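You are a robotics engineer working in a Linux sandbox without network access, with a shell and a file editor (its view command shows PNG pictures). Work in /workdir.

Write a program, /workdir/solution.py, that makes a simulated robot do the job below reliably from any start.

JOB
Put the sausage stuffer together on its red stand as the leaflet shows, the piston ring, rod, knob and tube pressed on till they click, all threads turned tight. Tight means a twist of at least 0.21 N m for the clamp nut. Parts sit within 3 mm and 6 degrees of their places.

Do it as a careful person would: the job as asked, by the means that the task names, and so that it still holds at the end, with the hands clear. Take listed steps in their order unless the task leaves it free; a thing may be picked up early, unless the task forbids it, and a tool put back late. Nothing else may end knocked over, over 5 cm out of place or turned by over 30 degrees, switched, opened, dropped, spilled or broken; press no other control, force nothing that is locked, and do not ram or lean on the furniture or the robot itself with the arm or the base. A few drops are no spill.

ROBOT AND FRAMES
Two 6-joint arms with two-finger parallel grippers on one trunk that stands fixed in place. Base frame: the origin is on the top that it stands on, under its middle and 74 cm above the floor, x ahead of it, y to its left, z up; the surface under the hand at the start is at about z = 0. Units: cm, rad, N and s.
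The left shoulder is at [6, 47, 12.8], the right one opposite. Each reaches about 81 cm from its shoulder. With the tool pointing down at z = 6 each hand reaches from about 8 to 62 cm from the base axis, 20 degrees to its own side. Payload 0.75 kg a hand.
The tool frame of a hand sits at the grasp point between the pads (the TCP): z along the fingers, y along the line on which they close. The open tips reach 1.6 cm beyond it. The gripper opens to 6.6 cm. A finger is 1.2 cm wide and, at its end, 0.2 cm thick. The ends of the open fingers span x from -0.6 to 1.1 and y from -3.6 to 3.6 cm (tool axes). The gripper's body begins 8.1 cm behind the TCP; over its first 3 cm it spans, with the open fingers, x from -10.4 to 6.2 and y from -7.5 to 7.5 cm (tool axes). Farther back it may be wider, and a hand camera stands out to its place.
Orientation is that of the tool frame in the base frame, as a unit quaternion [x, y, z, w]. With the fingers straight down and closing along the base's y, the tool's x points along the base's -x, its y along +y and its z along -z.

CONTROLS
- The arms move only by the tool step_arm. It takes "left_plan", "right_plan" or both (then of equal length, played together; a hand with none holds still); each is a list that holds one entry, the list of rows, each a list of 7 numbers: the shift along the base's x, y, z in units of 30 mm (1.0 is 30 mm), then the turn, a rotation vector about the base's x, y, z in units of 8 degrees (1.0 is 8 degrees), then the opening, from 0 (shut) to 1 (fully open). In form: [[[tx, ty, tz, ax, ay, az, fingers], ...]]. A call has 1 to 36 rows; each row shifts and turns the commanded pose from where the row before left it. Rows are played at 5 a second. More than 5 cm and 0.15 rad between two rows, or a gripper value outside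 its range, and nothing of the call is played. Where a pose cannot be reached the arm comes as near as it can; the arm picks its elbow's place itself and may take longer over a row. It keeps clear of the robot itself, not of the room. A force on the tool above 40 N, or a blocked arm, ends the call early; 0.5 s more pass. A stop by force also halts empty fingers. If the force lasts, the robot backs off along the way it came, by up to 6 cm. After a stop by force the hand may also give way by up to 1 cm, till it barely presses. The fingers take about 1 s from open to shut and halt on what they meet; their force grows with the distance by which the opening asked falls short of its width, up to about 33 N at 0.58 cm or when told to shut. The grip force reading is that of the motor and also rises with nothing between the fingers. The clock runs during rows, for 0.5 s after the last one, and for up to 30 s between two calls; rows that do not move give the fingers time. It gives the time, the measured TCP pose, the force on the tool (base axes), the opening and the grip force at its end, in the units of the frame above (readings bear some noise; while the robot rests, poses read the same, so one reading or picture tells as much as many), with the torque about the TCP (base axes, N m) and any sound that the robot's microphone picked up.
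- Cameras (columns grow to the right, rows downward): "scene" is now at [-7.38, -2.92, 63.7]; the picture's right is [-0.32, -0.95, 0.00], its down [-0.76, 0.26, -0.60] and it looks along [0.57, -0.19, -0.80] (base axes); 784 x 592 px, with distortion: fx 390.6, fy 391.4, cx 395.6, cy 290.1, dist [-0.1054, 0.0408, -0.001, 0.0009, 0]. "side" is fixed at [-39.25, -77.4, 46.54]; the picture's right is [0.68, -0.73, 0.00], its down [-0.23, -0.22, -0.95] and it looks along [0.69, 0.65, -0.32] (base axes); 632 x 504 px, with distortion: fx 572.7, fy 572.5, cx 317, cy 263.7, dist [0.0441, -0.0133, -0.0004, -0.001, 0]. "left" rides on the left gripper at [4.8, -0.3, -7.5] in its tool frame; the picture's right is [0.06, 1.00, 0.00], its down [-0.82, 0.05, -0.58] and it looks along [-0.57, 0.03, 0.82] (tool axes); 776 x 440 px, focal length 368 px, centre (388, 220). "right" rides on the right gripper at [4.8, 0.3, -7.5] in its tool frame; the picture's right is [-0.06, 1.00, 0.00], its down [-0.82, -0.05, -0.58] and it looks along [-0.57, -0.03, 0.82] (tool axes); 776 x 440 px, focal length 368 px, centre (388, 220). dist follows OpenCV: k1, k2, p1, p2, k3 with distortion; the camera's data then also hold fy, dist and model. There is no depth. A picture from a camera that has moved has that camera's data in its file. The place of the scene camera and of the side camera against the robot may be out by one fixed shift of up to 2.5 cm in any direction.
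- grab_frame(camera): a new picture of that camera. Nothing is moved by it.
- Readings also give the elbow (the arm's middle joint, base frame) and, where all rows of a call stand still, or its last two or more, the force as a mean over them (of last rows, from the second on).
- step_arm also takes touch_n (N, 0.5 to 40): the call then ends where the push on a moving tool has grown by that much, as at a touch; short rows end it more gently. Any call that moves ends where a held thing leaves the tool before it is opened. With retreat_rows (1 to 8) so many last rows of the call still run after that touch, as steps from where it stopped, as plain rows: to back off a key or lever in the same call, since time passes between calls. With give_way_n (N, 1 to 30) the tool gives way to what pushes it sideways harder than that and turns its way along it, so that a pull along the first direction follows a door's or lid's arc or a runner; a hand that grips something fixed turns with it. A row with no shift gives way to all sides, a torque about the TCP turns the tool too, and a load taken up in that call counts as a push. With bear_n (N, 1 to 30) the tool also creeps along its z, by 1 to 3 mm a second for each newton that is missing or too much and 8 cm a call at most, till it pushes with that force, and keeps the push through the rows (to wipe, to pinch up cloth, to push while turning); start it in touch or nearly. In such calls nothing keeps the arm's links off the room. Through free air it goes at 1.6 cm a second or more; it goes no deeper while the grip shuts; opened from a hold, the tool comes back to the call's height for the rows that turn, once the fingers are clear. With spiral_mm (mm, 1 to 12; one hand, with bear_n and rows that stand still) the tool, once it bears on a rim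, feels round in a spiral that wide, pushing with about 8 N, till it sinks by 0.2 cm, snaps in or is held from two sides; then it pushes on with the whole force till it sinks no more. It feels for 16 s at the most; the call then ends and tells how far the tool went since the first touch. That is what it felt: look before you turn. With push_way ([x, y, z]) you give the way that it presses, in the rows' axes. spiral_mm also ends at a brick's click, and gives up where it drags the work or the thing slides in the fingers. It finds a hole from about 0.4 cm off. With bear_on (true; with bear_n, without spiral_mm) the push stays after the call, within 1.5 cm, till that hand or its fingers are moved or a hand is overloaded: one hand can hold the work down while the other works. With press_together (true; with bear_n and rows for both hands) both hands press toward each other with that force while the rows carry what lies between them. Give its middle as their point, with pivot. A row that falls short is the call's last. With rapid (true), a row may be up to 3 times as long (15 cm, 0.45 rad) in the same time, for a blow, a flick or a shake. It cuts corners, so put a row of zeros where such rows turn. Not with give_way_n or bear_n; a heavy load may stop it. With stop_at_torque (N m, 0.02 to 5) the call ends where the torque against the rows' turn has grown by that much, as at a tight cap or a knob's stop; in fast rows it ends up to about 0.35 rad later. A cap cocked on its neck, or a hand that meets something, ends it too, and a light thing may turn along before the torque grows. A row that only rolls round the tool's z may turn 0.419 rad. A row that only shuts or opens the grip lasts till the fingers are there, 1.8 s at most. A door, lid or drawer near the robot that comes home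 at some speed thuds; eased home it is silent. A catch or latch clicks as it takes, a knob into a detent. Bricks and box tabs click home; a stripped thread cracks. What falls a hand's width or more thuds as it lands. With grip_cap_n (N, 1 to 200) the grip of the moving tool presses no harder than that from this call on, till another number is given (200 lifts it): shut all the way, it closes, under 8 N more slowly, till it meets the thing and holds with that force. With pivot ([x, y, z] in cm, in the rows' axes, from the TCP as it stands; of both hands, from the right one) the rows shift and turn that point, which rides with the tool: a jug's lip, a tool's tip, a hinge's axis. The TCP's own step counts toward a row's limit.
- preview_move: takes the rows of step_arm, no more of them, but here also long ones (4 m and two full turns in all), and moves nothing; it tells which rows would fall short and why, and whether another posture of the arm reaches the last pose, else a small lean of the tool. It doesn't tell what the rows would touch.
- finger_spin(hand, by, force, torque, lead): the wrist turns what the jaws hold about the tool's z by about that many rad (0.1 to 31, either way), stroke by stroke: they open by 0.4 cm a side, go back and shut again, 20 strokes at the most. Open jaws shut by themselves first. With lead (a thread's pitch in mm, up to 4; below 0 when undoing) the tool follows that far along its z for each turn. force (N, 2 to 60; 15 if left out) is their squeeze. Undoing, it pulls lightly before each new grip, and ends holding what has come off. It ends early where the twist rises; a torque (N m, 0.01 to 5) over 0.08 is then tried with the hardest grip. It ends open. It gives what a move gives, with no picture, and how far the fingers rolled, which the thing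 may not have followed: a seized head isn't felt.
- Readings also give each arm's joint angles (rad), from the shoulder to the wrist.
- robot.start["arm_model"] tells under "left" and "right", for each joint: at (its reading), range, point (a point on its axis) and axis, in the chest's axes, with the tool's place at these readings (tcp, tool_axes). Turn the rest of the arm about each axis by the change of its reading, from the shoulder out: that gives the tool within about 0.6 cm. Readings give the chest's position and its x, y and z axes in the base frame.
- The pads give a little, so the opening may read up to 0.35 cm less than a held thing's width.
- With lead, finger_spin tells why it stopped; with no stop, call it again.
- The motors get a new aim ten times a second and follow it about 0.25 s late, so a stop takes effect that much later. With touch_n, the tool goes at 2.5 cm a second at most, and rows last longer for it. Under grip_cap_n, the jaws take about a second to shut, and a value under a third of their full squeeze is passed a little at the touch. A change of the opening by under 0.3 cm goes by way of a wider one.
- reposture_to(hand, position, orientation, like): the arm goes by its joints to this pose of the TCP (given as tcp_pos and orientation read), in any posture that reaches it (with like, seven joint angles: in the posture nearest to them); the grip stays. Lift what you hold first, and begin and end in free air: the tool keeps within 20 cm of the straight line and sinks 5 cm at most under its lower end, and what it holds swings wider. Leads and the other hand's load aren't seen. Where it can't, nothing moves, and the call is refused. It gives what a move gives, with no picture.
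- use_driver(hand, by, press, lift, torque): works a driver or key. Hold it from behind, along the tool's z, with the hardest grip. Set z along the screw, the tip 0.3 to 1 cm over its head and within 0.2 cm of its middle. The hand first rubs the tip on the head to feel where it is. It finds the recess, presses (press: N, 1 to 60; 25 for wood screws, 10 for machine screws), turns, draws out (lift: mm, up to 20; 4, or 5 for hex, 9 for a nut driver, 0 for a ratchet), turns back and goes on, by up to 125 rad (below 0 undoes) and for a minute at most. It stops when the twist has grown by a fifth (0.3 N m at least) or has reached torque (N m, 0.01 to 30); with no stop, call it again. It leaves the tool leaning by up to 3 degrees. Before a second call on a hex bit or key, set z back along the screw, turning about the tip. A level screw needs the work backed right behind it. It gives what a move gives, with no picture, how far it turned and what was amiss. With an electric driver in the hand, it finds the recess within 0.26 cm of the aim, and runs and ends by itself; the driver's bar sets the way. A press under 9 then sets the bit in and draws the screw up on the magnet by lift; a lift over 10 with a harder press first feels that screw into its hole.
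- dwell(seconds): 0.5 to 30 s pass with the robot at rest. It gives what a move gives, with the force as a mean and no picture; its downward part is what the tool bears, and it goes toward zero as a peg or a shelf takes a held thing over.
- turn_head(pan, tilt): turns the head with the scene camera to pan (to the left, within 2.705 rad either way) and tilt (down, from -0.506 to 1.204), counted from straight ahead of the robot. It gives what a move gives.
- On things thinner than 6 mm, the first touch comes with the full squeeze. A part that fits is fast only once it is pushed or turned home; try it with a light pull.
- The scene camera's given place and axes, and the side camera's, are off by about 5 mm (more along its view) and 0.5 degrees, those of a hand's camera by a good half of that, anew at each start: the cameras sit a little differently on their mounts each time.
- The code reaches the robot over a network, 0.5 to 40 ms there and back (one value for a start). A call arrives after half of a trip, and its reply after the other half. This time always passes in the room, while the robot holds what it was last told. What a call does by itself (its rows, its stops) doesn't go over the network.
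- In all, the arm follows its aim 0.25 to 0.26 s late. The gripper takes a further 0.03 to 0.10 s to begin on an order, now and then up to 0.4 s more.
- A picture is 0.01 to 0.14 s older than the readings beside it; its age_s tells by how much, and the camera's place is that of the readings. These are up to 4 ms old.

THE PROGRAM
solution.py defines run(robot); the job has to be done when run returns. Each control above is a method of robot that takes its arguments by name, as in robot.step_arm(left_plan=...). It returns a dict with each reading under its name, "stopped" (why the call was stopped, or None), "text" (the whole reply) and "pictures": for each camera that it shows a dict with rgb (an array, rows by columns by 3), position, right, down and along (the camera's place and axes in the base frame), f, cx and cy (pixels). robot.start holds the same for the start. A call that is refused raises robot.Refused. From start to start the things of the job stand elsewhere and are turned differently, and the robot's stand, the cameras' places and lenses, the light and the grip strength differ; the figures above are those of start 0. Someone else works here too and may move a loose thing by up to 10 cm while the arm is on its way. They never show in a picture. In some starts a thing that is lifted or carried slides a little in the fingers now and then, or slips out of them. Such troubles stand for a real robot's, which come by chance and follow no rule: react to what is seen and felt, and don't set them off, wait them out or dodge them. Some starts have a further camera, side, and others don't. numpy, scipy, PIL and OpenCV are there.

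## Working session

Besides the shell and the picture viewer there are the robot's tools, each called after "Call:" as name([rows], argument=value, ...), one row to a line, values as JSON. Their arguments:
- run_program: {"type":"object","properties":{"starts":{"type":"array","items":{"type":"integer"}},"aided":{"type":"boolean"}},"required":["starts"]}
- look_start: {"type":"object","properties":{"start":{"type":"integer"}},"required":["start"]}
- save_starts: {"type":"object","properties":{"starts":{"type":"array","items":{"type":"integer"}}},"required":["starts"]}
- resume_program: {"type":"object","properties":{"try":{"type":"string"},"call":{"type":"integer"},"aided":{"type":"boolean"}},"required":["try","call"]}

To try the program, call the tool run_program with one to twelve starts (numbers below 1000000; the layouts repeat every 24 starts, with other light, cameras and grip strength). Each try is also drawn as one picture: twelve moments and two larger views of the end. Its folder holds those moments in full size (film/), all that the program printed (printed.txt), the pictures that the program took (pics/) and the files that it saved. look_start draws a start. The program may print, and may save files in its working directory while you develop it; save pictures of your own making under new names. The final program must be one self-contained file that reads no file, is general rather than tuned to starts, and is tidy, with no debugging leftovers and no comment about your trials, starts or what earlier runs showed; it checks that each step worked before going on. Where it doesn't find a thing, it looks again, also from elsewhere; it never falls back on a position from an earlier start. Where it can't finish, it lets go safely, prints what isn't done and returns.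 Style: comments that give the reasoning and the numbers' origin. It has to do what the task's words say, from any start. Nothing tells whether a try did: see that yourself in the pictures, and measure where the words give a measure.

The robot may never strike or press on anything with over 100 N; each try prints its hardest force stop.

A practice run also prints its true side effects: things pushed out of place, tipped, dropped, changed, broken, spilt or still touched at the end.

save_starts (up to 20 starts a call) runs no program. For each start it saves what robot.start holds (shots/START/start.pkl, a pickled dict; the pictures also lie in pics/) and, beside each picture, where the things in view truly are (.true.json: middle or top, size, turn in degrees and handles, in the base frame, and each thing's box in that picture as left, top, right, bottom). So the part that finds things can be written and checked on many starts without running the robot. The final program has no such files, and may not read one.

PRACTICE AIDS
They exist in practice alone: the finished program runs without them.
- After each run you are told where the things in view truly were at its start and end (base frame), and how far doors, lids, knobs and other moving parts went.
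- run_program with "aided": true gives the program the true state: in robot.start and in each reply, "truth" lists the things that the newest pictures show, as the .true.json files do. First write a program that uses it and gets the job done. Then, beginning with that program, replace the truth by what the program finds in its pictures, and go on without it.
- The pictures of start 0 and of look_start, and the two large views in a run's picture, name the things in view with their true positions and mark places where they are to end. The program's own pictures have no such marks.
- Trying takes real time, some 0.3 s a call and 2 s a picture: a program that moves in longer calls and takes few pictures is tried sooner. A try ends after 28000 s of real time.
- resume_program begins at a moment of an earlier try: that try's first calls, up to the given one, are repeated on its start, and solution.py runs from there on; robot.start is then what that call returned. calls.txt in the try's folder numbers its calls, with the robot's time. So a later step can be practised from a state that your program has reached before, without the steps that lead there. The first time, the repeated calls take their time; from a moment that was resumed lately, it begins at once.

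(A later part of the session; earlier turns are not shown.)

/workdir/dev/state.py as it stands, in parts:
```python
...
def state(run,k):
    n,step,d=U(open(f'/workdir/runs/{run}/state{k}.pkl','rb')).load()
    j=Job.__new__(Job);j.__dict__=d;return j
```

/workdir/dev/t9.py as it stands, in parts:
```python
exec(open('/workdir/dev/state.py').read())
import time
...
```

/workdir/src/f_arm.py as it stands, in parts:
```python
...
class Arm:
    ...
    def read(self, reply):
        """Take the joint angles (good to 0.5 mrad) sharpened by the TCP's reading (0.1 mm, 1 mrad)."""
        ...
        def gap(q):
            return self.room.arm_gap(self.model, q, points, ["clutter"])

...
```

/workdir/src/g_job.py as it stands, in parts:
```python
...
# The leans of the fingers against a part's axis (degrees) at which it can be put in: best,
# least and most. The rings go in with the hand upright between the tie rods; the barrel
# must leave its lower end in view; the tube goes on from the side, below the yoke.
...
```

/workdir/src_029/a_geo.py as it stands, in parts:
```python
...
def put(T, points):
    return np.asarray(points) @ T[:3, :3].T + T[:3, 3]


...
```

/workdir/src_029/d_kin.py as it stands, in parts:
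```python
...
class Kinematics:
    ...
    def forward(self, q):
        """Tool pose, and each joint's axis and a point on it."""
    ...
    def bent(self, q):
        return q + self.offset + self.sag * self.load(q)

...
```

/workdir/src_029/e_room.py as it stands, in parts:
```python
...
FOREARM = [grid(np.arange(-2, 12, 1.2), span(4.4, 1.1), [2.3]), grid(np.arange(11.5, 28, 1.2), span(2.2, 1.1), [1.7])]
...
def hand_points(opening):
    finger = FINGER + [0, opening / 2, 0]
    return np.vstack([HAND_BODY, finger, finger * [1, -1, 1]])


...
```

```bash
cd /workdir; cat runs/031_start168/printed.txt; ls runs/031_start168/pics | head; cat dev/wrap.py; cat build.sh; cat runs/031_start178/calls.txt | sed -n 1,5p; wc -l runs/031_start178/calls.txt runs/031_start179/calls.txt
```

```text
000_left.json
000_left.png
000_right.json
000_right.png
000_scene.json
000_scene.png
000_side.json
000_side.png
001_scene.json
001_scene.png


# ======== development wrapper (not part of the final program)
import pickle as _pk, time as _tm, traceback as _tb, os as _os, re as _re
np.set_printoptions(precision=2, suppress=True, linewidth=220)
_LOG, _FITS, _ST = [], [], {"job": None, "n": 0}
_NAMES={'base seal':'seal','stuffer barrel':'barrel','piston':'piston','yoke bar':'yoke','guide bush':'bush','piston ring':'ring','push rod':'rod','clamp nut':'nut','palm knob':'knob','stuffing tube':'tube'}
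_STD = ("t:", "left_", "right_", "chest", "head", "right joints", "left joints", "truth")
class _Rec:
    def __init__(s, robot):
        s._r, s.start, s.Refused = robot, robot.start, robot.Refused
    def __getattr__(s, name):
        def call(**kw):
            r = getattr(s._r, name)(**kw)
            _ST["n"] += 1
            e = {k: v for k, v in r.items() if k != "pictures"}
            pics = {c: dict(p, rgb=cv2.imencode(".png", p["rgb"])[1]) for c, p in (r.get("pictures") or {}).items()}
            for c, p in (r.get("pictures") or {}).items(): _ST["last"] = (_ST["n"], p["rgb"]); _IDS[id(p["rgb"])] = _ST["n"]; _KEEP.append(p["rgb"]); del _KEEP[:-40]
            job = _ST["job"]
            _LOG.append(dict(n=_ST["n"], name=name, kw=kw, r=e, pics=pics, aim=None if job is None else job.arm.aim))
            if name != "grab_frame":
                sd = "left" if "left_plan" in kw or kw.get("hand") == "left" else "right"
                extra = " | ".join(l for l in r["text"].split("\n") if l.strip() and not l.startswith(_STD))
                rows = len(kw.get(sd + "_plan", [[]])[0]); opt = {k: v for k, v in kw.items() if "plan" not in k}
                print(f"  #{_ST['n']} t{r.get('t')} {name[:4]} {sd[0]}{rows} {opt or ''} p{r.get(sd+'_tcp_pos')} F{r.get(sd+'_force')} Mz{r.get(sd+'_ft_torque',[0]*3)[2]} q6 {r.get(sd+'_joint angles',[0])[-1]} w{r.get(sd+'_gripper_width')} g{r.get(sd+'_finger_force')} {extra[:400]}")
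            elif r.get("truth") and job is not None and job.arm.calibration:
                S = job.stand; c = min([np.array([x, y, 0]) for x in (35.9, 30.9) for y in (-20.78, -15.78)], key=lambda c: norm(c - S[:3, 3]))
                near = [(f"{_NAMES[t['name']]}", np.round(np.array(t["centre"]) - c, 2).tolist(), t["tilt"], t.get("yaw")) for t in r["truth"] if t["name"] in _NAMES and (_NAMES[t["name"]] == _ST.get("cur"))]
                if job.held:
                    H = job.arm.pose @ job.held[1]; near.append(("believed", np.round((inv(S) @ H @ middle_of(kind_of(job.held[0])))[:3, 3], 2).tolist()))
                print(f"  #{_ST['n']} pic truth", near)
            return r
        return call
_IDS, _KEEP = {}, []
_fit, _seek = fit, seek
def _logged(pictures, solids, guess, doubt, others, out, who):
    name = next((n for n, s in SOLIDS.items() if s is solids), "other"); job = _ST["job"]; p = pictures[-1]
    rel = twist_to(inv(job.stand) @ out[0], EYE); d = twist_to(out[0], guess)
    ax = job.stand[:3, :3].T @ out[0][:3, 2]
    print(f"    fit {who} {name} share {out[1]:.2f} moved mm{d[:3]*10} deg{np.degrees(d[3:])} at{rel[:3]} axis{np.degrees(ax[:2])}")
    _FITS.append(dict(n=_IDS.get(id(p.rgb)), who=who, name=name, guess=guess, doubt=doubt, T=out[0], share=out[1], camera=p.camera, mount=job.arm.calibration.mount, width=job.arm.width,
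                      others=[(next((n for n, s in SOLIDS.items() if s is so), None), T) for so, T in others], table=p.table, q=job.arm.q, stand=job.stand))
def fit(pictures, solids, guess, doubt, others=(), *a, **k):
    out = _fit(pictures, solids, guess, doubt, others, *a, **k)
    import sys
    who = sys._getframe(1).f_code.co_name
    if who in ("measure_held", "sight_stand"): _logged(pictures, solids, guess, doubt, others, out, "firm" if who[0] == "m" else who)
    return out
def seek(picture, solids, guess, doubt, others):
    out = _seek(picture, solids, guess, doubt, others)
    import sys
    who = sys._getframe(1).f_code.co_name
    _logged([picture], solids, guess, doubt, others, out, {"sought": "loose", "sight_loose": "confirm"}.get(who, who))
    return out
_search = search
def search(pictures, kind, *a):
    out = _search(pictures, kind, *a)
    print(f"    search {kind} in {len(pictures)}:", " ".join(f"{m:.2f}{T[:3, 3].round(1)}z{T[2, 2]:.1f}" for m, T in out[:3]))
    return out
_askew = search_askew
def search_askew(pictures, kind, *a):
    out = _askew(pictures, kind, *a)
    print(f"    askew {kind} in {len(pictures)}:", " ".join(f"{m:.2f}{T[:3, 3].round(1)}z{T[2, 2]:.2f}" for m, T in out[:3]))
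    return out
_mh = Job.measure_held
def _mh2(self, picture):
    g = self.gripped
    try: return _mh(self, picture)
    finally:
        if self.gripped is not g: d = twist_to(self.gripped, g); print(f"    SLID {self.held[0]} mm{d[:3]*10} deg{np.degrees(d[3:])}")
Job.measure_held = _mh2
def _trace(cls, *names):
    for n in names:
        if not hasattr(cls, n): continue
        def make(f, n):
            def g(self, *a, **k):
                if a and isinstance(a[0], str): _ST["cur"] = a[0].split()[0]
                print(f"> {n} {[x for x in a if isinstance(x,(str,int,float))]} cpu{_tm.process_time():.0f}")
                r = f(self, *a, **k)
                if isinstance(r, (tuple, float, bool, int)) and len(str(r)) < 80: print(f"< {n} {r}")
                if n == "survey":
                    print("stand", self.stand[:2, 3], np.degrees(rotvec(self.stand[:3, :3])[2]), "cal", self.arm.calibration.x[:12] * 1e3, "foot", self.room.leaflet_foot, "clutter", len(self.room.posts["clutter"]))
                    print({k: T[:3, 3].round(1).tolist() for k, T in self.parts.items()})
                return r
            return g
        setattr(cls, n, make(getattr(cls, n), n))
_lower, _settle = Job.lower, Arm.settle
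def _lower2(self, goal, *a):
    r = _lower(self, goal, *a); H = self.arm.pose @ self.steered
    print(f"    lower to {a[0]:.2f}: {r:.2f} aside(base) {(H[:3, 3] - put(goal, r * UP)) * 10}"); return r
def _settle2(self, goal, way, tol, point=(0, 0, 0)):
    _settle(self, goal, way, tol, point); print("    settled", (put(self.pose, point) - put(goal, point)) * 10)
Job.lower, Arm.settle = _lower2, _settle2
_trace(Job, *globals().get("_TRACED", "survey pick bring let_go hunt press tighten enter lay_down rub sight_nut".split()))
# state after each step, for resume_program
_CL = {c.__name__: c for c in (Job, Arm, Room, Kinematics, Calibration, Picture)}
class _P(_pk.Pickler):
    def persistent_id(s, o):
        if isinstance(o, _Rec): return "robot"
        if isinstance(o, type) and o.__name__ in _CL: return o.__name__
class _U(_pk.Unpickler):
    def persistent_load(s, k): return _ST["robot"] if k == "robot" else _CL[k]
_attempt = Job.attempt
def _attempt2(self, *a):
    _ST["step"] = _ST.get("step", 0) + 1
    if _ST["step"] <= _ST.get("skip", 0): return True
    if _ST["step"] > globals().get("_LAST", 99): raise SystemError("stopped on purpose")
    r = _attempt(self, *a)
    print(f"= step {_ST['step']} {a} done at call {_ST['n']} cpu{_tm.process_time():.0f}")
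    if r and _ST["step"] > 1:
        with open(f"state{_ST['step']}.pkl", "wb") as h: _P(h).dump((_ST["n"], _ST["step"], dict(self.__dict__, views=[])))
    return r
Job.attempt = _attempt2
_init = Job.__init__
def _new(self, robot):
    _ST["robot"] = robot
    if "_RESUME" in globals():
        import io, base64
        _ST["n"], _ST["skip"], self.__dict__ = _U(io.BytesIO(base64.b64decode(_RESUME))).load()
        self.arm.read(robot.start)
    else: _init(self, robot)
    _ST["job"] = self
Job.__init__ = _new
_run = run
def run(robot):
    st = robot.start
    _LOG.append(dict(n=0, name="start", kw={}, r={k: v for k, v in st.items() if k != "pictures"}, pics={c: dict(p, rgb=cv2.imencode(".png", p["rgb"])[1]) for c, p in (st.get("pictures") or {}).items()}))
    try:
        import contextlib
        with open("trace.txt", "w", buffering=1) as f, contextlib.redirect_stdout(f):
            try: _run(_Rec(robot))
            except Exception: print(_tb.format_exc())
    finally:
        _pk.dump(dict(log=_LOG, fits=_FITS), open("log.pkl", "wb"))
        T = open("trace.txt").read().split("\n")
        print("\n".join([l[:200] for l in T if l and not l.startswith((" ", ">", "<", "{", "stand ", "="))][-8:]))
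#!/bin/bash
# ./build.sh [final | runs/NNN_startS/stateK.pkl]
cd /workdir
if [ "$1" = final ]; then cat src/*.py > solution.py; else cat src/*.py dev/wrap.py > solution.py; fi
if [ -f "$1" ]; then echo "_RESUME = '$(base64 -w0 $1)'" >> solution.py; fi
python -c "import runpy;runpy.run_path('solution.py')" && echo built
1 0.1 s grab_frame
2 3.9 s step_arm
3 3.9 s grab_frame
4 6.3 s step_arm
5 6.4 s grab_frame
 114 runs/031_start178/calls.txt
 250 runs/031_start179/calls.txt
 364 total
```

```bash
cd /workdir; for s in 168 169 170 171 172 173 174 175 176 177 178 179; do echo $s $(ls runs/031_start$s/pics 2>/dev/null | wc -l) $(ls runs/031_start$s) $(stat -c %y runs/031_start$s/solution.py | cut -c12-19) $(ls -t runs/031_start$s/pics 2>/dev/null| head -1) $(stat -c %y runs/031_start$s/pics/$(ls -t runs/031_start$s/pics | head -1) | cut -c12-19); done; free -m; ps aux --sort=-%mem | head -5; ./build.sh
```

```text
168 142 pics printed.txt solution.py 16:23:26 000_left.json 00:00:00
169 130 pics printed.txt solution.py 16:23:54 000_left.json 00:00:00
170 130 pics printed.txt solution.py 16:23:29 000_left.json 00:00:00
171 134 pics printed.txt solution.py 16:23:52 000_left.json 00:00:00
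172 130 pics printed.txt solution.py 16:23:49 000_left.json 00:00:00
173 134 pics printed.txt solution.py 16:23:31 000_left.json 00:00:00
174 134 pics printed.txt solution.py 16:23:30 000_left.json 00:00:00
175 130 pics printed.txt solution.py 16:23:06 000_left.json 00:00:00
176 134 pics printed.txt solution.py 16:23:06 000_left.json 00:00:00
177 130 pics printed.txt solution.py 16:23:55 000_left.json 00:00:00
178 80 calls.txt film film.png pics printed.txt solution.py 16:23:07 000_left.json 00:00:00
179 104 calls.txt film film.png pics printed.txt solution.py 16:23:08 000_left.json 00:00:00
               total        used        free      shared  buff/cache   available
Mem:            3984         375        3534          13         322        3608
Swap:              0           0           0
USER       PID %CPU %MEM    VSZ   RSS TTY      STAT START   TIME COMMAND
root         1  0.3  0.3  67444 14752 ?        S<Ll 04:35   2:49 /process_api --firecracker-init --addr 0.0.0.0:2024 --max-ws-buffer-size 32768 --block-local-connections --log-vsock-port 5002 --control-vsock-port 5001 --listen-vsock-port 2024 --tcp-readiness-only --auth-required
agent      444  0.0  0.1   6280  5244 ?        Ss   04:35   0:00 bash /dev/fd/3
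agent    12821  0.0  0.1   7112  4232 ?        R    16:37   0:00 ps aux --sort=-%mem
built
```

```bash
cd /workdir; for s in 168 169 170 171 172 173 174 175 176 177; do echo $s $(wc -c < runs/031_start$s/printed.txt) $(ls runs/031_start$s/pics | tail -1); done; for d in runs/030_*; do echo $d $(ls $d/pics | wc -l) $(ls $d/pics | tail -1) $(grep -c grab_frame $d/calls.txt) $(tail -1 $d/calls.txt); done; ls -la --time-style=full-iso runs/031_start168 runs/031_start178
```

```text
168 0 401_right.png
169 0 386_right.png
170 0 394_right.png
171 0 395_right.png
172 0 401_right.png
173 0 404_right.png
174 0 386_right.png
175 0 400_right.png
176 35 374_right.png
177 0 402_right.png
runs/030_start156 160 490_right.png 76 448 648.0 s step_arm
runs/030_start157 168 538_right.png 80 493 699.8 s step_arm
runs/030_start158 182 621_right.png 87 574 797.0 s step_arm
runs/030_start159 162 551_right.png 77 506 720.1 s step_arm
runs/030_start160 168 543_right.png 80 498 710.8 s step_arm
runs/030_start161 168 465_right.png 80 423 625.9 s step_arm
runs/030_start162 160 548_right.png 76 502 717.3 s step_arm
runs/030_start163 158 526_right.png 75 482 699.6 s step_arm
runs/030_start164 166 531_right.png 79 485 689.3 s step_arm
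runs/030_start165 158 508_right.png 75 463 663.5 s step_arm
runs/030_start166 158 520_right.png 75 475 689.1 s step_arm
runs/030_start167 160 533_right.png 76 486 695.0 s step_arm
runs/031_start168:
total 128
drwxr-xr-x   4 agent agent  4096 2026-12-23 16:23:27.308954439 +0000 .
drwxr-xr-x 135 agent agent  4096 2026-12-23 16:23:55.448955468 +0000 ..
drwxr-xr-x   2 agent agent 20480 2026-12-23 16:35:51.019960090 +0000 .link
drwxr-xr-x   2 agent agent  4096 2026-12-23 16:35:35.515614654 +0000 pics
-rw-r--r--   1 agent agent     0 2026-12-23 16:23:27.225281413 +0000 printed.txt
-rw-r--r--   1 agent agent 95518 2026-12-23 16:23:26.669250967 +0000 solution.py

runs/031_start178:
total 1284
drwxr-xr-x   4 agent agent    4096 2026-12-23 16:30:30.244969897 +0000 .
drwxr-xr-x 135 agent agent    4096 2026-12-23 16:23:55.448955468 +0000 ..
-rw-r--r--   1 agent agent    2297 1970-01-01 00:00:00.000000000 +0000 calls.txt
drwxr-xr-x   2 agent agent    4096 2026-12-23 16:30:30.212969896 +0000 film
-rw-r--r--   1 agent agent 1188891 1970-01-01 00:00:00.000000000 +0000 film.png
drwxr-xr-x   2 agent agent    4096 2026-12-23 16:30:00.853383481 +0000 pics
-rw-r--r--   1 agent agent     633 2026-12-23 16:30:05.720969001 +0000 printed.txt
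-rw-r--r--   1 agent agent   95518 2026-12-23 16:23:07.606905063 +0000 solution.py
```

```bash
cd /workdir; for s in 168 169 170 171 172 173 174 175 176 177; do echo $s $(stat -c %y runs/031_start$s/.link | cut -c12-19) $(stat -c %y runs/031_start$s/pics | cut -c12-19); done; cat runs/031_start176/printed.txt
```

```text
168 16:35:51 16:35:35
169 16:36:23 16:35:24
170 16:36:30 16:35:08
171 16:36:24 16:36:07
172 16:36:18 16:36:03
173 16:36:31 16:35:28
174 16:36:09 16:35:55
175 16:36:30 16:35:32
176 16:36:27 16:35:18
177 16:36:31 16:36:26
mount ring: the ring doesn't go in
```

Call:
run_program(starts=[178,179], aided=true)

```text
start 178: the program ran to its end; ended at 778 s after 501 calls; force stops 0; side effects: none; picture: runs/032_start178/film.png
truly, at the start (base frame, cm): base seal middle [30.9, -43.6, 2.0], turned 93.0 degrees; stuffer barrel middle [37.5, 4.6, 6.3], turned 179.0 degrees; piston middle [46.9, 4.6, 1.7], turned 31.0 degrees; yoke bar middle [27.0, -31.5, 0.6], turned -9.0 degrees; guide bush middle [20.3, -20.2, 1.0], turned 171.0 degrees; piston ring middle [40.2, -43.0, 2.1], turned 93.0 degrees; push rod middle [47.7, -42.6, 8.3], turned 93.0 degrees; clamp nut middle [18.6, -12.6, 0.8], turned 112.0 degrees; clamp nut middle [30.4, -6.1, 0.8], turned -166.0 degrees; palm knob middle [12.4, -0.2, 1.7], turned 1.0 degrees; stuffing tube middle [44.0, -23.0, 1.2], turned -58.0 degrees; walnut base middle [32.4, 46.7, 5.7], turned -90.0 degrees; candle cup middle [45.4, 39.2, 1.6], turned 90.0 degrees; leaflet middle [62.3, 46.7, 13.3], turned -90.0 degrees; parts rest middle [38.7, -43.1, 1.9], turned 3.0 degrees; candle middle [36.9, 72.0, 4.4], turned 90.0 degrees
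truly, at the end (base frame, cm): base seal middle [35.9, -15.8, 4.9], turned -129.0 degrees; stuffer barrel middle [35.9, -15.8, 11.3], turned -174.0 degrees; piston middle [35.9, -15.7, 6.8], turned -65.0 degrees; yoke bar middle [35.8, -15.8, 18.2], turned 90.0 degrees; guide bush middle [35.8, -15.7, 18.7], turned 156.0 degrees; piston ring middle [35.9, -15.7, 6.4], turned -128.0 degrees; push rod middle [35.9, -15.7, 14.4], turned 144.0 degrees; clamp nut middle [35.9, -10.4, 19.6], turned 4.0 degrees; clamp nut middle [35.9, -21.2, 19.6], turned -168.0 degrees; palm knob middle [35.9, -15.7, 22.4], turned 3.0 degrees; stuffing tube middle [25.6, -15.8, 3.0], turned -90.0 degrees; walnut base middle [32.4, 46.7, 5.7], turned -90.0 degrees; candle cup middle [45.4, 39.2, 1.6], turned 90.0 degrees; leaflet middle [62.3, 46.7, 13.3], turned -90.0 degrees; parts rest middle [38.7, -43.1, 1.9], turned 3.0 degrees; candle middle [36.9, 72.0, 4.4], turned 90.0 degrees
mount seal: there is nothing between the fingers
mount ring: the ring doesn't go in
mount ring: there is nothing between the fingers
mount nut 1: the nut 1 has been moved
The stuffer is together.

start 179: the program ran to its end; ended at 826 s after 580 calls; force stops 0; side effects: none; picture: runs/032_start179/film.png
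truly, at the start (base frame, cm): base seal middle [26.1, -42.1, 2.0], turned 99.0 degrees; stuffer barrel middle [24.8, -0.8, 6.3], turned -167.0 degrees; piston middle [35.1, 0.8, 1.7], turned -25.0 degrees; yoke bar middle [18.2, -30.6, 0.6], turned -4.0 degrees; guide bush middle [47.3, -1.5, 1.0], turned 161.0 degrees; piston ring middle [35.3, -40.7, 2.1], turned 99.0 degrees; push rod middle [42.8, -39.6, 8.3], turned 99.0 degrees; clamp nut middle [15.6, 10.0, 0.8], turned 125.0 degrees; clamp nut middle [25.3, -17.5, 0.8], turned 38.0 degrees; palm knob middle [46.3, 8.7, 1.7], turned -58.0 degrees; stuffing tube middle [42.8, -27.4, 1.2], turned -36.0 degrees; walnut base middle [32.4, 46.7, 5.7], turned -90.0 degrees; parts rest middle [33.9, -40.9, 1.9], turned 9.0 degrees; candle cup middle [45.4, 39.2, 1.6], turned 90.0 degrees; candle middle [29.9, 72.0, 4.4], turned 90.0 degrees; candle middle [36.9, 72.0, 4.4], turned 90.0 degrees
truly, at the end (base frame, cm): base seal middle [35.9, -15.8, 4.9], turned -157.0 degrees; stuffer barrel middle [36.0, -15.8, 11.3], turned -176.0 degrees; piston middle [36.0, -15.7, 6.8], turned -14.0 degrees; yoke bar middle [36.0, -15.7, 18.2], turned 90.0 degrees; guide bush middle [36.0, -15.7, 18.7], turned 102.0 degrees; piston ring middle [36.0, -15.7, 6.4], turned 107.0 degrees; push rod middle [36.0, -15.7, 14.4], turned 136.0 degrees; clamp nut middle [35.9, -10.4, 19.6], turned 0.0 degrees; clamp nut middle [35.9, -21.2, 19.6], turned -55.0 degrees; palm knob middle [36.0, -15.7, 22.4], turned -27.0 degrees; stuffing tube middle [25.6, -15.8, 3.0], turned -90.0 degrees; walnut base middle [32.4, 46.7, 5.7], turned -90.0 degrees; parts rest middle [33.8, -40.9, 1.9], turned 9.0 degrees; candle cup middle [45.4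, 39.2, 1.6], turned 90.0 degrees; candle middle [29.9, 72.0, 4.4], turned 90.0 degrees; candle middle [36.9, 72.0, 4.4], turned 90.0 degrees
The stuffer is together.
```

```bash
cd /workdir; cat runs/031_start178/calls.txt | awk '{printf "%s:%s:%s ", $1,$2,substr($4,1,1)}'; echo; ls runs/031_start178/pics | grep png | tr '\n' ' '; echo; cat runs/031_start179/calls.txt | tail -40 | awk '{printf "%s:%s:%s ", $1,$2,substr($4,1,1)}'; echo;  ls runs/031_start179/pics | grep png | tail -8| tr '\n' ' '; cat runs/031_start178/pics/$(ls runs/031_start178/pics | grep json | tail -1)
```

```text
1:0.1:g 2:3.9:s 3:3.9:g 4:6.3:s 5:6.4:g 6:8.8:s 7:8.8:g 8:11.2:s 9:11.3:g 10:14.4:s 11:14.5:g 12:17.1:s 13:17.1:g 14:21.1:s 15:21.1:g 16:25.3:s 17:25.4:g 18:28.4:s 19:28.4:g 20:32.6:s 21:32.6:g 22:40.3:s 23:40.3:g 24:42.9:s 25:43.0:g 26:46.4:s 27:46.4:g 28:49.2:s 29:49.3:g 30:58.2:s 31:58.2:g 32:59.6:s 33:60.6:s 34:62.0:s 35:63.2:s 36:63.2:g 37:71.0:s 38:71.8:s 39:74.1:s 40:74.2:g 41:75.6:s 42:76.5:s 43:77.5:s 44:79.0:s 45:79.1:g 46:89.1:s 47:89.8:s 48:91.8:s 49:91.8:g 50:93.0:s 51:94.1:s 52:95.6:s 53:99.0:s 54:99.1:g 55:108.1:s 56:108.1:g 57:118.7:s 58:119.5:s 59:122.1:s 60:122.1:g 61:123.3:s 62:127.2:s 63:127.3:g 64:137.3:s 65:138.0:s 66:140.4:s 67:140.4:g 68:141.7:s 69:145.6:s 70:145.6:g 71:154.3:s 72:154.3:g 73:164.6:s 74:165.4:s 75:166.8:s 76:168.3:s 77:170.7:s 78:170.7:g 79:172.0:s 80:175.9:s 81:175.9:g 82:186.8:s 83:187.5:s 84:189.9:s 85:189.9:g 86:191.2:s 87:195.1:s 88:195.1:g 89:206.3:s 90:207.0:s 91:209.3:s 92:209.4:g 93:210.6:s 94:214.5:s 95:214.5:g 96:226.0:s 97:226.7:s 98:228.2:s 99:229.8:s 100:232.1:s 101:232.1:g 102:233.4:s 103:237.4:s 104:237.4:g 105:249.1:s 106:249.9:s 107:251.2:s 108:252.8:s 109:254.4:s 110:255.7:s 111:258.1:s 112:258.1:g 113:259.3:s 114:264.6:s 
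000_left.png 000_right.png 000_scene.png 000_side.png 001_scene.png 003_right.png 006_right.png 008_right.png 010_right.png 013_right.png 015_right.png 018_right.png 020_right.png 023_right.png 025_right.png 028_right.png 030_right.png 033_right.png 035_right.png 038_right.png 043_right.png 049_right.png 055_right.png 060_right.png 066_right.png 069_right.png 074_right.png 078_right.png 083_right.png 087_right.png 090_right.png 097_right.png 101_right.png 106_right.png 109_right.png 114_right.png 117_right.png 124_right.png 127_right.png 136_right.png 
211:308.0:s 212:309.3:s 213:310.4:s 214:311.8:s 215:312.9:s 216:312.9:g 217:319.3:s 218:319.3:g 219:320.5:s 220:321.8:s 221:323.1:s 222:324.4:s 223:325.5:s 224:325.5:g 225:326.7:s 226:328.0:s 227:329.5:s 228:330.8:s 229:332.1:s 230:333.5:s 231:334.8:s 232:334.8:g 233:336.1:s 234:337.4:s 235:338.7:s 236:340.0:s 237:341.3:s 238:342.6:s 239:343.9:s 240:345.2:s 241:346.5:s 242:347.8:s 243:349.1:s 244:350.2:s 245:351.1:s 246:352.0:s 247:353.9:s 248:354.0:g 249:360.1:s 250:360.1:g 
235_right.png 237_right.png 248_right.png 251_right.png 257_right.png 265_right.png 282_right.png 285_right.png {"position": [46.54, -3.33, 7.68], "right": [-0.9956, 0.0459, 0.0822], "down": [0.0818, -0.0086, 0.9966], "along": [0.0464, 0.9989, 0.0049], "f": 368.0, "cx": 388.0, "cy": 220.0, "age_s": 0.02}
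```

```bash
cd /workdir; cat src/d_kin.py; cat dev/lib.py; cat dev/ts.sh; cat dev/state.py; dev/ts.sh 032_start178 4 4 200 | head -40
```

```text
# ---------------------------------------------------------------- the arm's model

JOINTS = [0, 1, 3, 4, 5, 6]  # the reading at index 2 belongs to no joint


class Kinematics:
    """The right arm as its model gives it, and as it truly is: each joint is off by a
    constant and sags with the weight that it carries."""

    def __init__(self, model, chest):
        self.rest = np.array(model["at"])[JOINTS]
        self.points = np.array(model["point"])[JOINTS] + chest
        self.axes = unit(np.array(model["axis"])[JOINTS])
        self.limits = np.array(model["range"])[JOINTS]
        u, _, v = np.linalg.svd(np.array(model["tool_axes"]).T)
        self.tool = pose(np.array(model["tcp"]) + chest, u @ v)
        self.offset, self.sag = np.zeros(6), np.zeros(6)

    def forward(self, q):
        """Tool pose, and each joint's axis and a point on it."""
        R, t, axes, points = EYE[:3, :3], np.zeros(3), [], []
        for axis, point, angle in zip(self.axes, self.points, q - self.rest):
            axes.append(R @ axis)
            points.append(R @ point + t)
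            R = R @ rot(axis * angle)
            t = points[-1] - R @ point
        return pose(t, R) @ self.tool, np.array(axes), np.array(points)

    def jacobian(self, q):
        T, axes, points = self.forward(q)
        return T, np.c_[np.cross(axes, T[:3, 3] - points), axes].T

    def load(self, q):
        """Gravity's torque on each joint, in units of the hand's weight at 30 cm. The hand's
        mass lies about 12 cm behind the TCP; forearm and upper arm weigh about as much."""
        T, axes, points = self.forward(q)
        masses = [(1, 0.3 * points[1] + 0.7 * points[2]), (2, points[3]), (5, put(T, [0, 0, -12]))]
        return sum(-np.cross(axes, middle - points)[:, 2] * (np.arange(6) <= last)
                   for last, middle in masses) / 30

    def bent(self, q):
        return q + self.offset + self.sag * self.load(q)

    def true(self, q):
        return self.forward(self.bent(q))[0]

    def allows(self, q):
        """Keep off the joints' ends, and off the stretched elbow and wrist, where the arm is soft."""
        inside = (q > self.limits[:, 0] + 0.06) & (q < self.limits[:, 1] - 0.06)
        return inside.all() and q[2] > 0.4 and q[4] > 0.15

    def solve(self, goal, q=None):
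        """The readings at which the tool truly has this pose, or None: those near q, or
        else those with the elbow up and the wrist within half a turn of its middle."""
        fresh = q is None
        if fresh:
            way = goal[:2, 3] - 20 * goal[:2, 2] - self.points[0, :2]  # to the wrist
            waist = np.arctan2(way[1], way[0])
            q = np.array([waist, 0, 1.5, 0, 1.4, waist - np.arctan2(-goal[0, 1], goal[1, 1])])
        for _ in range(20):
            if fresh:
                q[5] = (q[5] + np.pi) % (2 * np.pi) - np.pi
            T, J = self.jacobian(self.bent(q))
            error = twist_to(goal, T)
            if np.abs(error).max() < 2e-4:
                return q if self.allows(q) else None
            step = np.linalg.lstsq(J, error, rcond=1e-5)[0]
            q = q + step * min(1, 0.5 / np.abs(step).max())
        return None


import glob,pickle,sys,os
sys.path.insert(0,'/workdir')
from mont import mont
for _f in sorted(glob.glob('/workdir/src/*.py')): exec(compile(open(_f).read(),_f,'exec'))
from scipy.spatial.transform import Rotation as Ro
np.set_printoptions(precision=2,suppress=True,linewidth=200)
def drawn(pic,bodies,s=1,gamma=.6,box=None,others=(),mask=False):
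    im=(255*(pic.rgb[...,::-1]/255.)**gamma).astype(np.uint8)
    if mask: im[...,0][pic.open==0]=160
    im=cv2.resize(im,None,fx=s,fy=s,interpolation=cv2.INTER_CUBIC);U=[]
    for k,(so,T) in enumerate(bodies):
        P,n=pic.outline(so,T,[b for j,b in enumerate(bodies) if j!=k]+list(others));u=pic.project(P);U.append(u)
        for v in u: cv2.circle(im,tuple(np.round((v+.5)*s-.5).astype(int)),1 if s>2 else 0,((255,255,0),(0,255,255),(255,0,255))[k%3],-1)
    if box is not None:
        if np.isscalar(box): c=pic.project(bodies[0][1][:3,3]) if not len(U[0]) else (U[0].min(0)+U[0].max(0))/2;box=(int(c[0]),int(c[1]),box,box)
        im=cv2.getRectSubPix(im,(2*box[2]*s,2*box[3]*s),(box[0]*s-.5,box[1]*s-.5))
    return im
NAMES={'base seal':'seal','stuffer barrel':'barrel','piston':'piston','yoke bar':'yoke','guide bush':'bush','piston ring':'ring','push rod':'rod','clamp nut':'nut','palm knob':'knob','stuffing tube':'tube'}
def true_pose(t):
    if t['name']=='stuffing tube': return shifted(*t['centre'])@turned(z=t['yaw']-90)@turned(y=t['tilt'])@shifted(z=-5)
    return shifted(*t['centre'][:2],t['foot_top_z'][0])@turned(z=t['yaw'])
def true_bodies(truth): return [(NAMES[t['name']],true_pose(t)) for t in truth if t['name'] in NAMES]
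#!/bin/bash
# ts.sh run from to [width]: terse trace
/workdir/dev/tr.sh $1 $2 $3 ${4:-200} | grep -v "fit loose" | grep -v sight_stand | grep -v "fit search_askew" | awk '!(/^ #[0-9]* t/ && !/heard|stop|left the|reach/)'
# state.py: load a saved Job state offline
exec(open('/workdir/dev/lib.py').read())
class U(pickle.Unpickler):
    def persistent_load(s,k): return None if k=='robot' else globals()[k]
def state(run,k):
    n,step,d=U(open(f'/workdir/runs/{run}/state{k}.pkl','rb')).load()
    j=Job.__new__(Job);j.__dict__=d;return j
> pick [piston 2.5]
 settled [0.9 0.56 1.48]
 #74 pic truth [(piston [11.0 20.38 1.7] 0 31.0)]
 fit confirm piston share 0.73 mm[-1.09 -0.48 -1.09] deg[0.21 -0.11 -0.04] at[10.87 20.34 -0.11] axis[-0.11 -0.31]
 settled [-0.51 0.08 -1.67]
> bring [4 3.4]
 #79 pic truth [(piston [11.1 20.68 4.7] 0 31.0) (believed [10.97 20.39 4.41])]
 fit firm piston share 0.17 mm[0.04 0.61 -0.24] deg[0.04 0.11 -0.12] at[10.98 20.47 2.68] axis[-0.22 -0.68]
 SLID piston mm[-3.29 0.13 0.64] deg[-0.01 -0.03 0.79]
 #81 pic truth [(piston [-0.2 -0.02 10.6] 1 -64.0) (believed [-0.3 0.1 10.67])]
 fit firm piston share 0.62 mm[0.65 0.03 -0.16] deg[-0.18 0.06 0.2 ] at[-0.23 0.11 8.95] axis[0.01 -0.01]
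 settled [-0.04 0.08 0.13]
 lower to -0.30: 0.00 aside(base) [0.23 0.54 0. ]
> let_go []
 #90 pic truth [(piston [0.0 -0.02 6.8] 0 -65.0)]
 fit check piston share 0.74 mm[-0.55 -0.31 0.05] deg[-0.03 -0.76 -0. ] at[-0.16 0.06 5.19] axis[-0.8 -0.06]
= step 4 (mount piston) done at call 90
```

```bash
cd /workdir; cat > solution.py <<'EOF'
def run(robot):
    print(robot.start["text"])
EOF
python - <<'EOF'
import sys; sys.path.insert(0,'/workdir')
import cv2, numpy as np
ims=[cv2.resize(cv2.imread(f'/workdir/runs/031_start178/pics/{n:03d}_right.png'),None,fx=.62,fy=.62) for n in (60,66,69,74,87,136)]
cv2.imwrite('/workdir/v/a.png',np.vstack([np.hstack(ims[:3]),np.hstack(ims[3:])]))
EOF
```

```text
(no output)
```

Call:
resume_program(try="031_start178", call=61, aided=true)

```text
start 178: the program ran to its end; ended at 123 s after 0 calls; force stops 0; side effects: none; picture: runs/033_start178/film.png
truly, at the start (base frame, cm): base seal middle [30.9, -43.6, 2.0], turned 93.0 degrees; stuffer barrel middle [37.5, 4.6, 6.3], turned 179.0 degrees; piston middle [46.9, 4.6, 1.7], turned 31.0 degrees; yoke bar middle [27.0, -31.5, 0.6], turned -9.0 degrees; guide bush middle [20.3, -20.2, 1.0], turned 171.0 degrees; piston ring middle [40.2, -43.0, 2.1], turned 93.0 degrees; push rod middle [47.7, -42.6, 8.3], turned 93.0 degrees; clamp nut middle [18.6, -12.6, 0.8], turned 112.0 degrees; clamp nut middle [30.4, -6.1, 0.8], turned -166.0 degrees; palm knob middle [12.4, -0.2, 1.7], turned 1.0 degrees; stuffing tube middle [44.0, -23.0, 1.2], turned -58.0 degrees; walnut base middle [32.4, 46.7, 5.7], turned -90.0 degrees; candle cup middle [45.4, 39.2, 1.6], turned 90.0 degrees; leaflet middle [62.3, 46.7, 13.3], turned -90.0 degrees; parts rest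 middle [38.7, -43.1, 1.9], turned 3.0 degrees; candle middle [36.9, 72.0, 4.4], turned 90.0 degrees
truly, at the end (base frame, cm): base seal middle [35.9, -15.9, 4.9], turned 133.0 degrees; stuffer barrel middle [37.5, 4.6, 6.3], turned 179.0 degrees; piston middle [46.8, 6.3, 1.7], turned 46.0 degrees; yoke bar middle [27.0, -31.5, 0.6], turned -9.0 degrees; guide bush middle [20.3, -20.2, 1.0], turned 171.0 degrees; piston ring middle [40.2, -43.0, 2.1], turned 93.0 degrees; push rod middle [47.7, -42.6, 8.3], turned 93.0 degrees; clamp nut middle [18.6, -12.6, 0.8], turned 112.0 degrees; clamp nut middle [30.4, -6.1, 0.8], turned -166.0 degrees; palm knob middle [12.4, -0.2, 1.7], turned 1.0 degrees; stuffing tube middle [44.0, -23.0, 1.2], turned -58.0 degrees; knobbly antler crown middle [46.9, 16.5, 1.3], turned 90.0 degrees; antler sleeve middle [39.4, 16.5, 1.7], turned -170.0 degrees; antler sleeve middle [32.4, 16.5, 1.7], turned 140.0 degrees; drip pan middle [43.4, 24.7, 0.6], turned 90.0 degrees; drip pan middle [34.4, 24.7, 0.6], turned 90.0 degrees
t: 123.3
left_tcp_pos: [39.69, 46.98, 30.63]
left_orientation: [0.002, 1.0, -0.001, -0.004]
left_force: [0.6, 0.9, 0.3]
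left_ft_torque: [0.03, -0.04, -0.02]
left_gripper_width: 6.6
left_finger_force: 0.1
left_joint angles: [0.0, -0.037, 0.0, 1.351, 0.002, 1.838, -0.003]
left_elbow: [10.9, 47.0, 43.0]
right_tcp_pos: [47.18, 5.69, 7.64]
right_orientation: [-0.619, 0.627, 0.337, 0.333]
right_force: [-8.4, -6.9, -0.6]
right_ft_torque: [0.09, -0.17, -0.27]
right_gripper_width: 4.2
right_finger_force: 0.0
right_joint angles: [0.719, 0.841, 0.0, 1.058, 1.066, 0.798, -1.45]
right_elbow: [25.8, -29.7, 28.39]
right joints allow a turn about the tool's z of: [4.538, -1.571]
the right forearm leant on something, up to 47 N
chest position: [-0.01, 0.01, 12.81]
chest axes: [[1.0, -0.0001, 0.0], [0.0001, 1.0, 0.0], [0.0, 0.0, 1.0]]
head pan, tilt: [-0.164, 1.07]
hardest press of base, trunk or arm so far: 47 N
stops so far: 1
stopped in row 2 (right hand): the arm was blocked (forearm on something outside); the commanded pose is now the measured one
```

View /workdir/v/a.png

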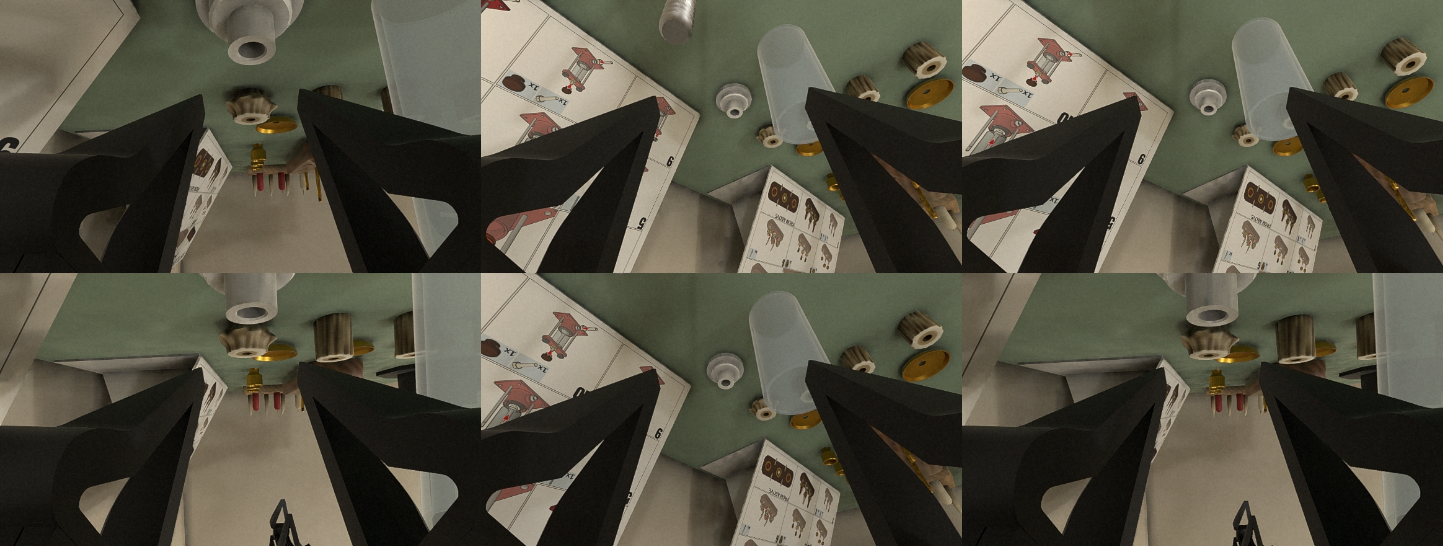

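```bash
cd /workdir; cat > dev/t1.py <<'EOF'
exec(open('/workdir/dev/state.py').read())
j=state('032_start178',3);m=j.arm.model;room=j.room
q=np.array([0.719,0.841,1.058,1.066,0.798,-1.45])
T,axes,joints=m.forward(m.bent(q));print(T,joints,axes,sep='\n')
pts=hand_points(4.2)
for name in room.posts:
    others=[n for n in room.posts if n!=name]
    fore=[joints[4]+local@[-axes[3],side,np.cross(side,axes[3])] for local,side in zip(FOREARM,(axes[4],axes[2]))]
    foot=room.leaflet_foot;room.leaflet_foot=np.inf
    print(name,[round(room.gap(p,others),2) for p in [put(T,pts),*fore]])
    room.leaflet_foot=foot
print(room.posts['tie rods'],foot)
for x,y,r,top in room.posts['tie rods']:
    B=np.array([-axes[3],axes[4],np.cross(axes[4],axes[3])]);B2=np.array([-axes[3],axes[2],np.cross(axes[2],axes[3])])
    print((np.array([x,y,top])-joints[4])@B.T,(np.array([x,y,top])-joints[4])@B2.T)
EOF
python dev/t1.py
```

```text
[[ 0.02 -1.    0.01 47.79]
 [-0.56 -0.    0.83  5.29]
 [-0.83 -0.03 -0.56  7.28]
 [ 0.    0.    0.    1.  ]]
[[  5.99 -46.99   8.01]
 [  5.99 -46.99  12.81]
 [ 26.05 -29.77  28.19]
 [ 40.39 -17.44  21.69]
 [ 47.57 -11.29  18.44]
 [ 47.69  -2.6   12.58]]
[[ 0.    0.    1.  ]
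 [-0.65  0.76  0.  ]
 [-0.65  0.76  0.  ]
 [ 0.72  0.62 -0.33]
 [-0.1   0.56  0.82]
 [ 0.01  0.83 -0.56]]
robot [np.float64(5.0), np.float64(5.0), np.float64(5.0)]
stand [np.float64(5.0), np.float64(5.0), np.float64(5.0)]
tie rods [np.float64(5.0), np.float64(2.54), np.float64(0.98)]
barrel [np.float64(1.73), np.float64(5.0), np.float64(5.0)]
yoke [np.float64(5.0), np.float64(5.0), np.float64(5.0)]
tube [np.float64(5.0), np.float64(5.0), np.float64(5.0)]
ring [np.float64(5.0), np.float64(5.0), np.float64(5.0)]
rod [np.float64(5.0), np.float64(5.0), np.float64(5.0)]
piston [np.float64(2.22), np.float64(5.0), np.float64(5.0)]
knob [np.float64(5.0), np.float64(5.0), np.float64(5.0)]
bush [np.float64(5.0), np.float64(5.0), np.float64(5.0)]
nut 1 [np.float64(5.0), np.float64(5.0), np.float64(5.0)]
nut 2 [np.float64(5.0), np.float64(5.0), np.float64(5.0)]
clutter [np.float64(5.0), np.float64(5.0), np.float64(5.0)]
seal [np.float64(5.0), np.float64(5.0), np.float64(5.0)]
[(np.float64(36.46598907153724), np.float64(-21.561613271262715), 0.4, 20.76), (np.float64(36.56182218298572), np.float64(-10.74203767816526), 0.4, 20.76)] 53.4
[15.05 -2.65  0.85] [15.05 -0.56  2.72]
[8.32 3.37 6.81] [8.32 7.59 0.4 ]
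```

View /workdir/runs/033_start178/film.png

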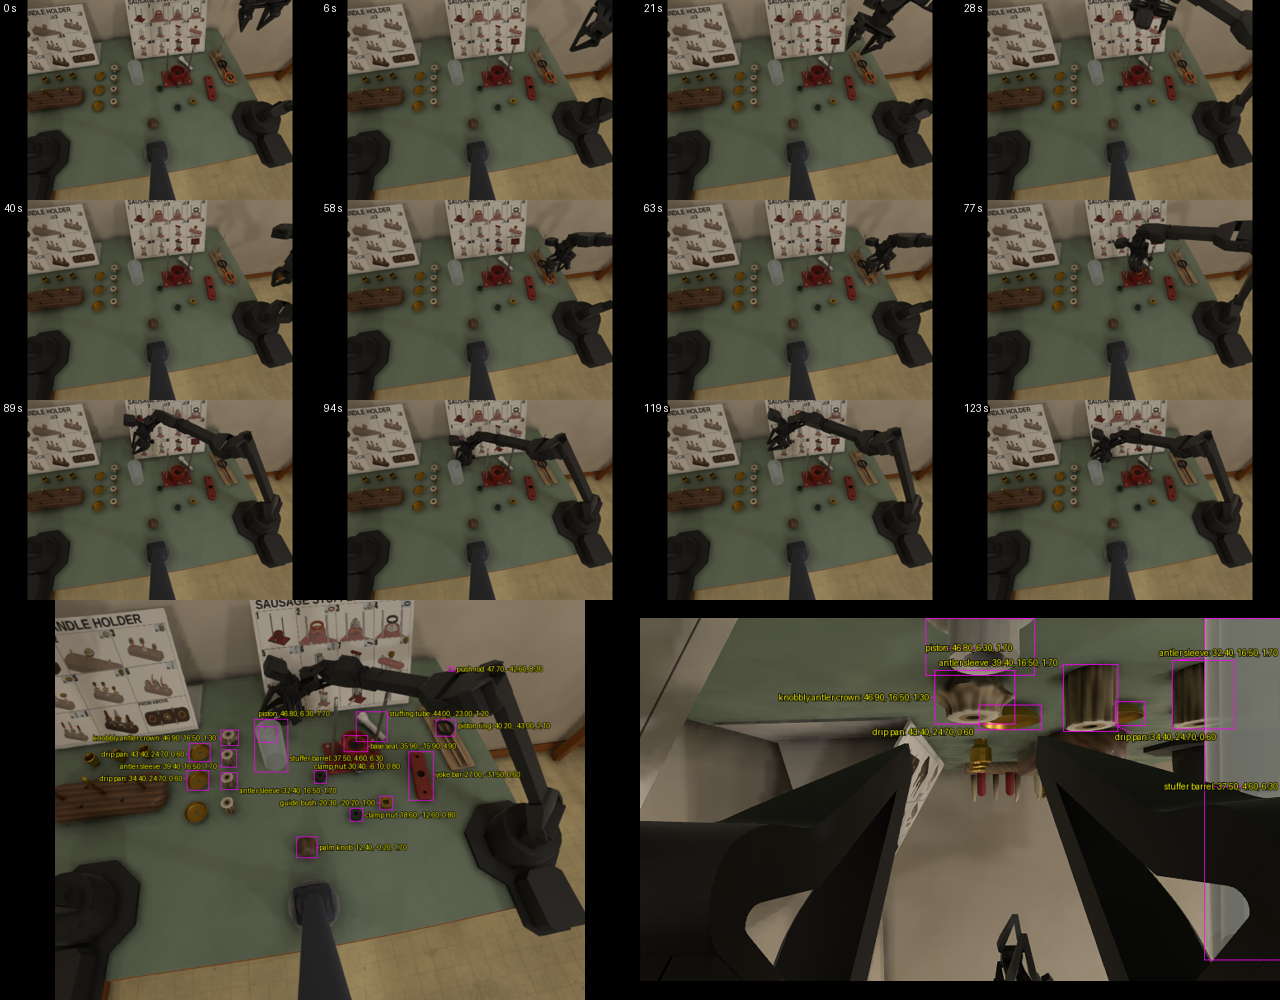

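Call:
resume_program(try="031_start179", call=249)

```text
start 179: the program ran to its end; ended at 360 s after 0 calls; force stops 0; side effects: none; picture: runs/034_start179/film.png
truly, at the start (base frame, cm): base seal middle [26.1, -42.1, 2.0], turned 99.0 degrees; stuffer barrel middle [24.8, -0.8, 6.3], turned -167.0 degrees; piston middle [35.1, 0.8, 1.7], turned -25.0 degrees; yoke bar middle [18.2, -30.6, 0.6], turned -4.0 degrees; guide bush middle [47.3, -1.5, 1.0], turned 161.0 degrees; piston ring middle [35.3, -40.7, 2.1], turned 99.0 degrees; push rod middle [42.8, -39.6, 8.3], turned 99.0 degrees; clamp nut middle [15.6, 10.0, 0.8], turned 125.0 degrees; clamp nut middle [25.3, -17.5, 0.8], turned 38.0 degrees; palm knob middle [46.3, 8.7, 1.7], turned -58.0 degrees; stuffing tube middle [42.8, -27.4, 1.2], turned -36.0 degrees; walnut base middle [32.4, 46.7, 5.7], turned -90.0 degrees; parts rest middle [33.9, -40.9, 1.9], turned 9.0 degrees; candle cup middle [45.4, 39.2, 1.6], turned 90.0 degrees; candle middle [29.9, 72.0, 4.4], turned 90.0 degrees; candle middle [36.9, 72.0, 4.4], turned 90.0 degrees
truly, at the end (base frame, cm): base seal middle [36.0, -15.8, 4.9], turned -155.0 degrees; stuffer barrel middle [35.9, -15.8, 11.4], turned -176.0 degrees; piston middle [35.9, -15.8, 6.8], turned -14.0 degrees; yoke bar middle [36.0, -15.7, 18.2], turned 90.0 degrees; guide bush middle [44.7, 2.5, 1.0], turned 163.0 degrees; piston ring middle [35.9, -15.8, 6.4], turned -2.0 degrees; push rod middle [35.9, -15.8, 14.4], turned 137.0 degrees; clamp nut middle [15.6, 10.0, 0.8], turned 125.0 degrees; clamp nut middle [25.3, -17.5, 0.8], turned 38.0 degrees; palm knob middle [46.3, 8.7, 1.7], turned -58.0 degrees; stuffing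 tube middle [42.8, -27.4, 1.2], turned -36.0 degrees; knobbly antler crown middle [46.9, 16.5, 1.3], turned 90.0 degrees; leaflet middle [62.3, -15.8, 13.3], turned -90.0 degrees; antler sleeve middle [39.4, 16.5, 1.7], turned -170.0 degrees; antler sleeve middle [32.4, 16.5, 1.7], turned 140.0 degrees; drip pan middle [43.4, 24.7, 0.6], turned 90.0 degrees
t: 360.1
left_tcp_pos: [30.01, 46.99, 32.94]
left_orientation: [-0.001, 1.0, 0.0, -0.006]
left_force: [-0.2, 0.0, -0.2]
left_ft_torque: [0.01, 0.04, 0.01]
left_gripper_width: 6.59
left_finger_force: 0.1
left_joint angles: [0.0, -0.33, 0.0, 1.567, 0.0, 1.916, 0.0]
left_elbow: [1.91, 47.0, 43.12]
right_tcp_pos: [47.19, -1.68, 5.14]
right_orientation: [0.752, -0.624, -0.172, -0.126]
right_force: [11.9, 10.2, 2.8]
right_ft_torque: [-0.21, 0.09, 0.08]
right_gripper_width: 4.54
right_finger_force: 0.1
right_joint angles: [0.712, 0.902, 0.0, 0.782, 0.4, 1.278, -1.127]
right_elbow: [26.6, -29.2, 26.7]
right joints allow a turn about the tool's z of: [4.189, -1.92]
chest position: [0.01, -0.01, 12.79]
chest axes: [[1.0, 0.0, 0.0], [0.0, 1.0, 0.0], [0.0, 0.0, 1.0]]
head pan, tilt: [-0.162, 1.134]
```

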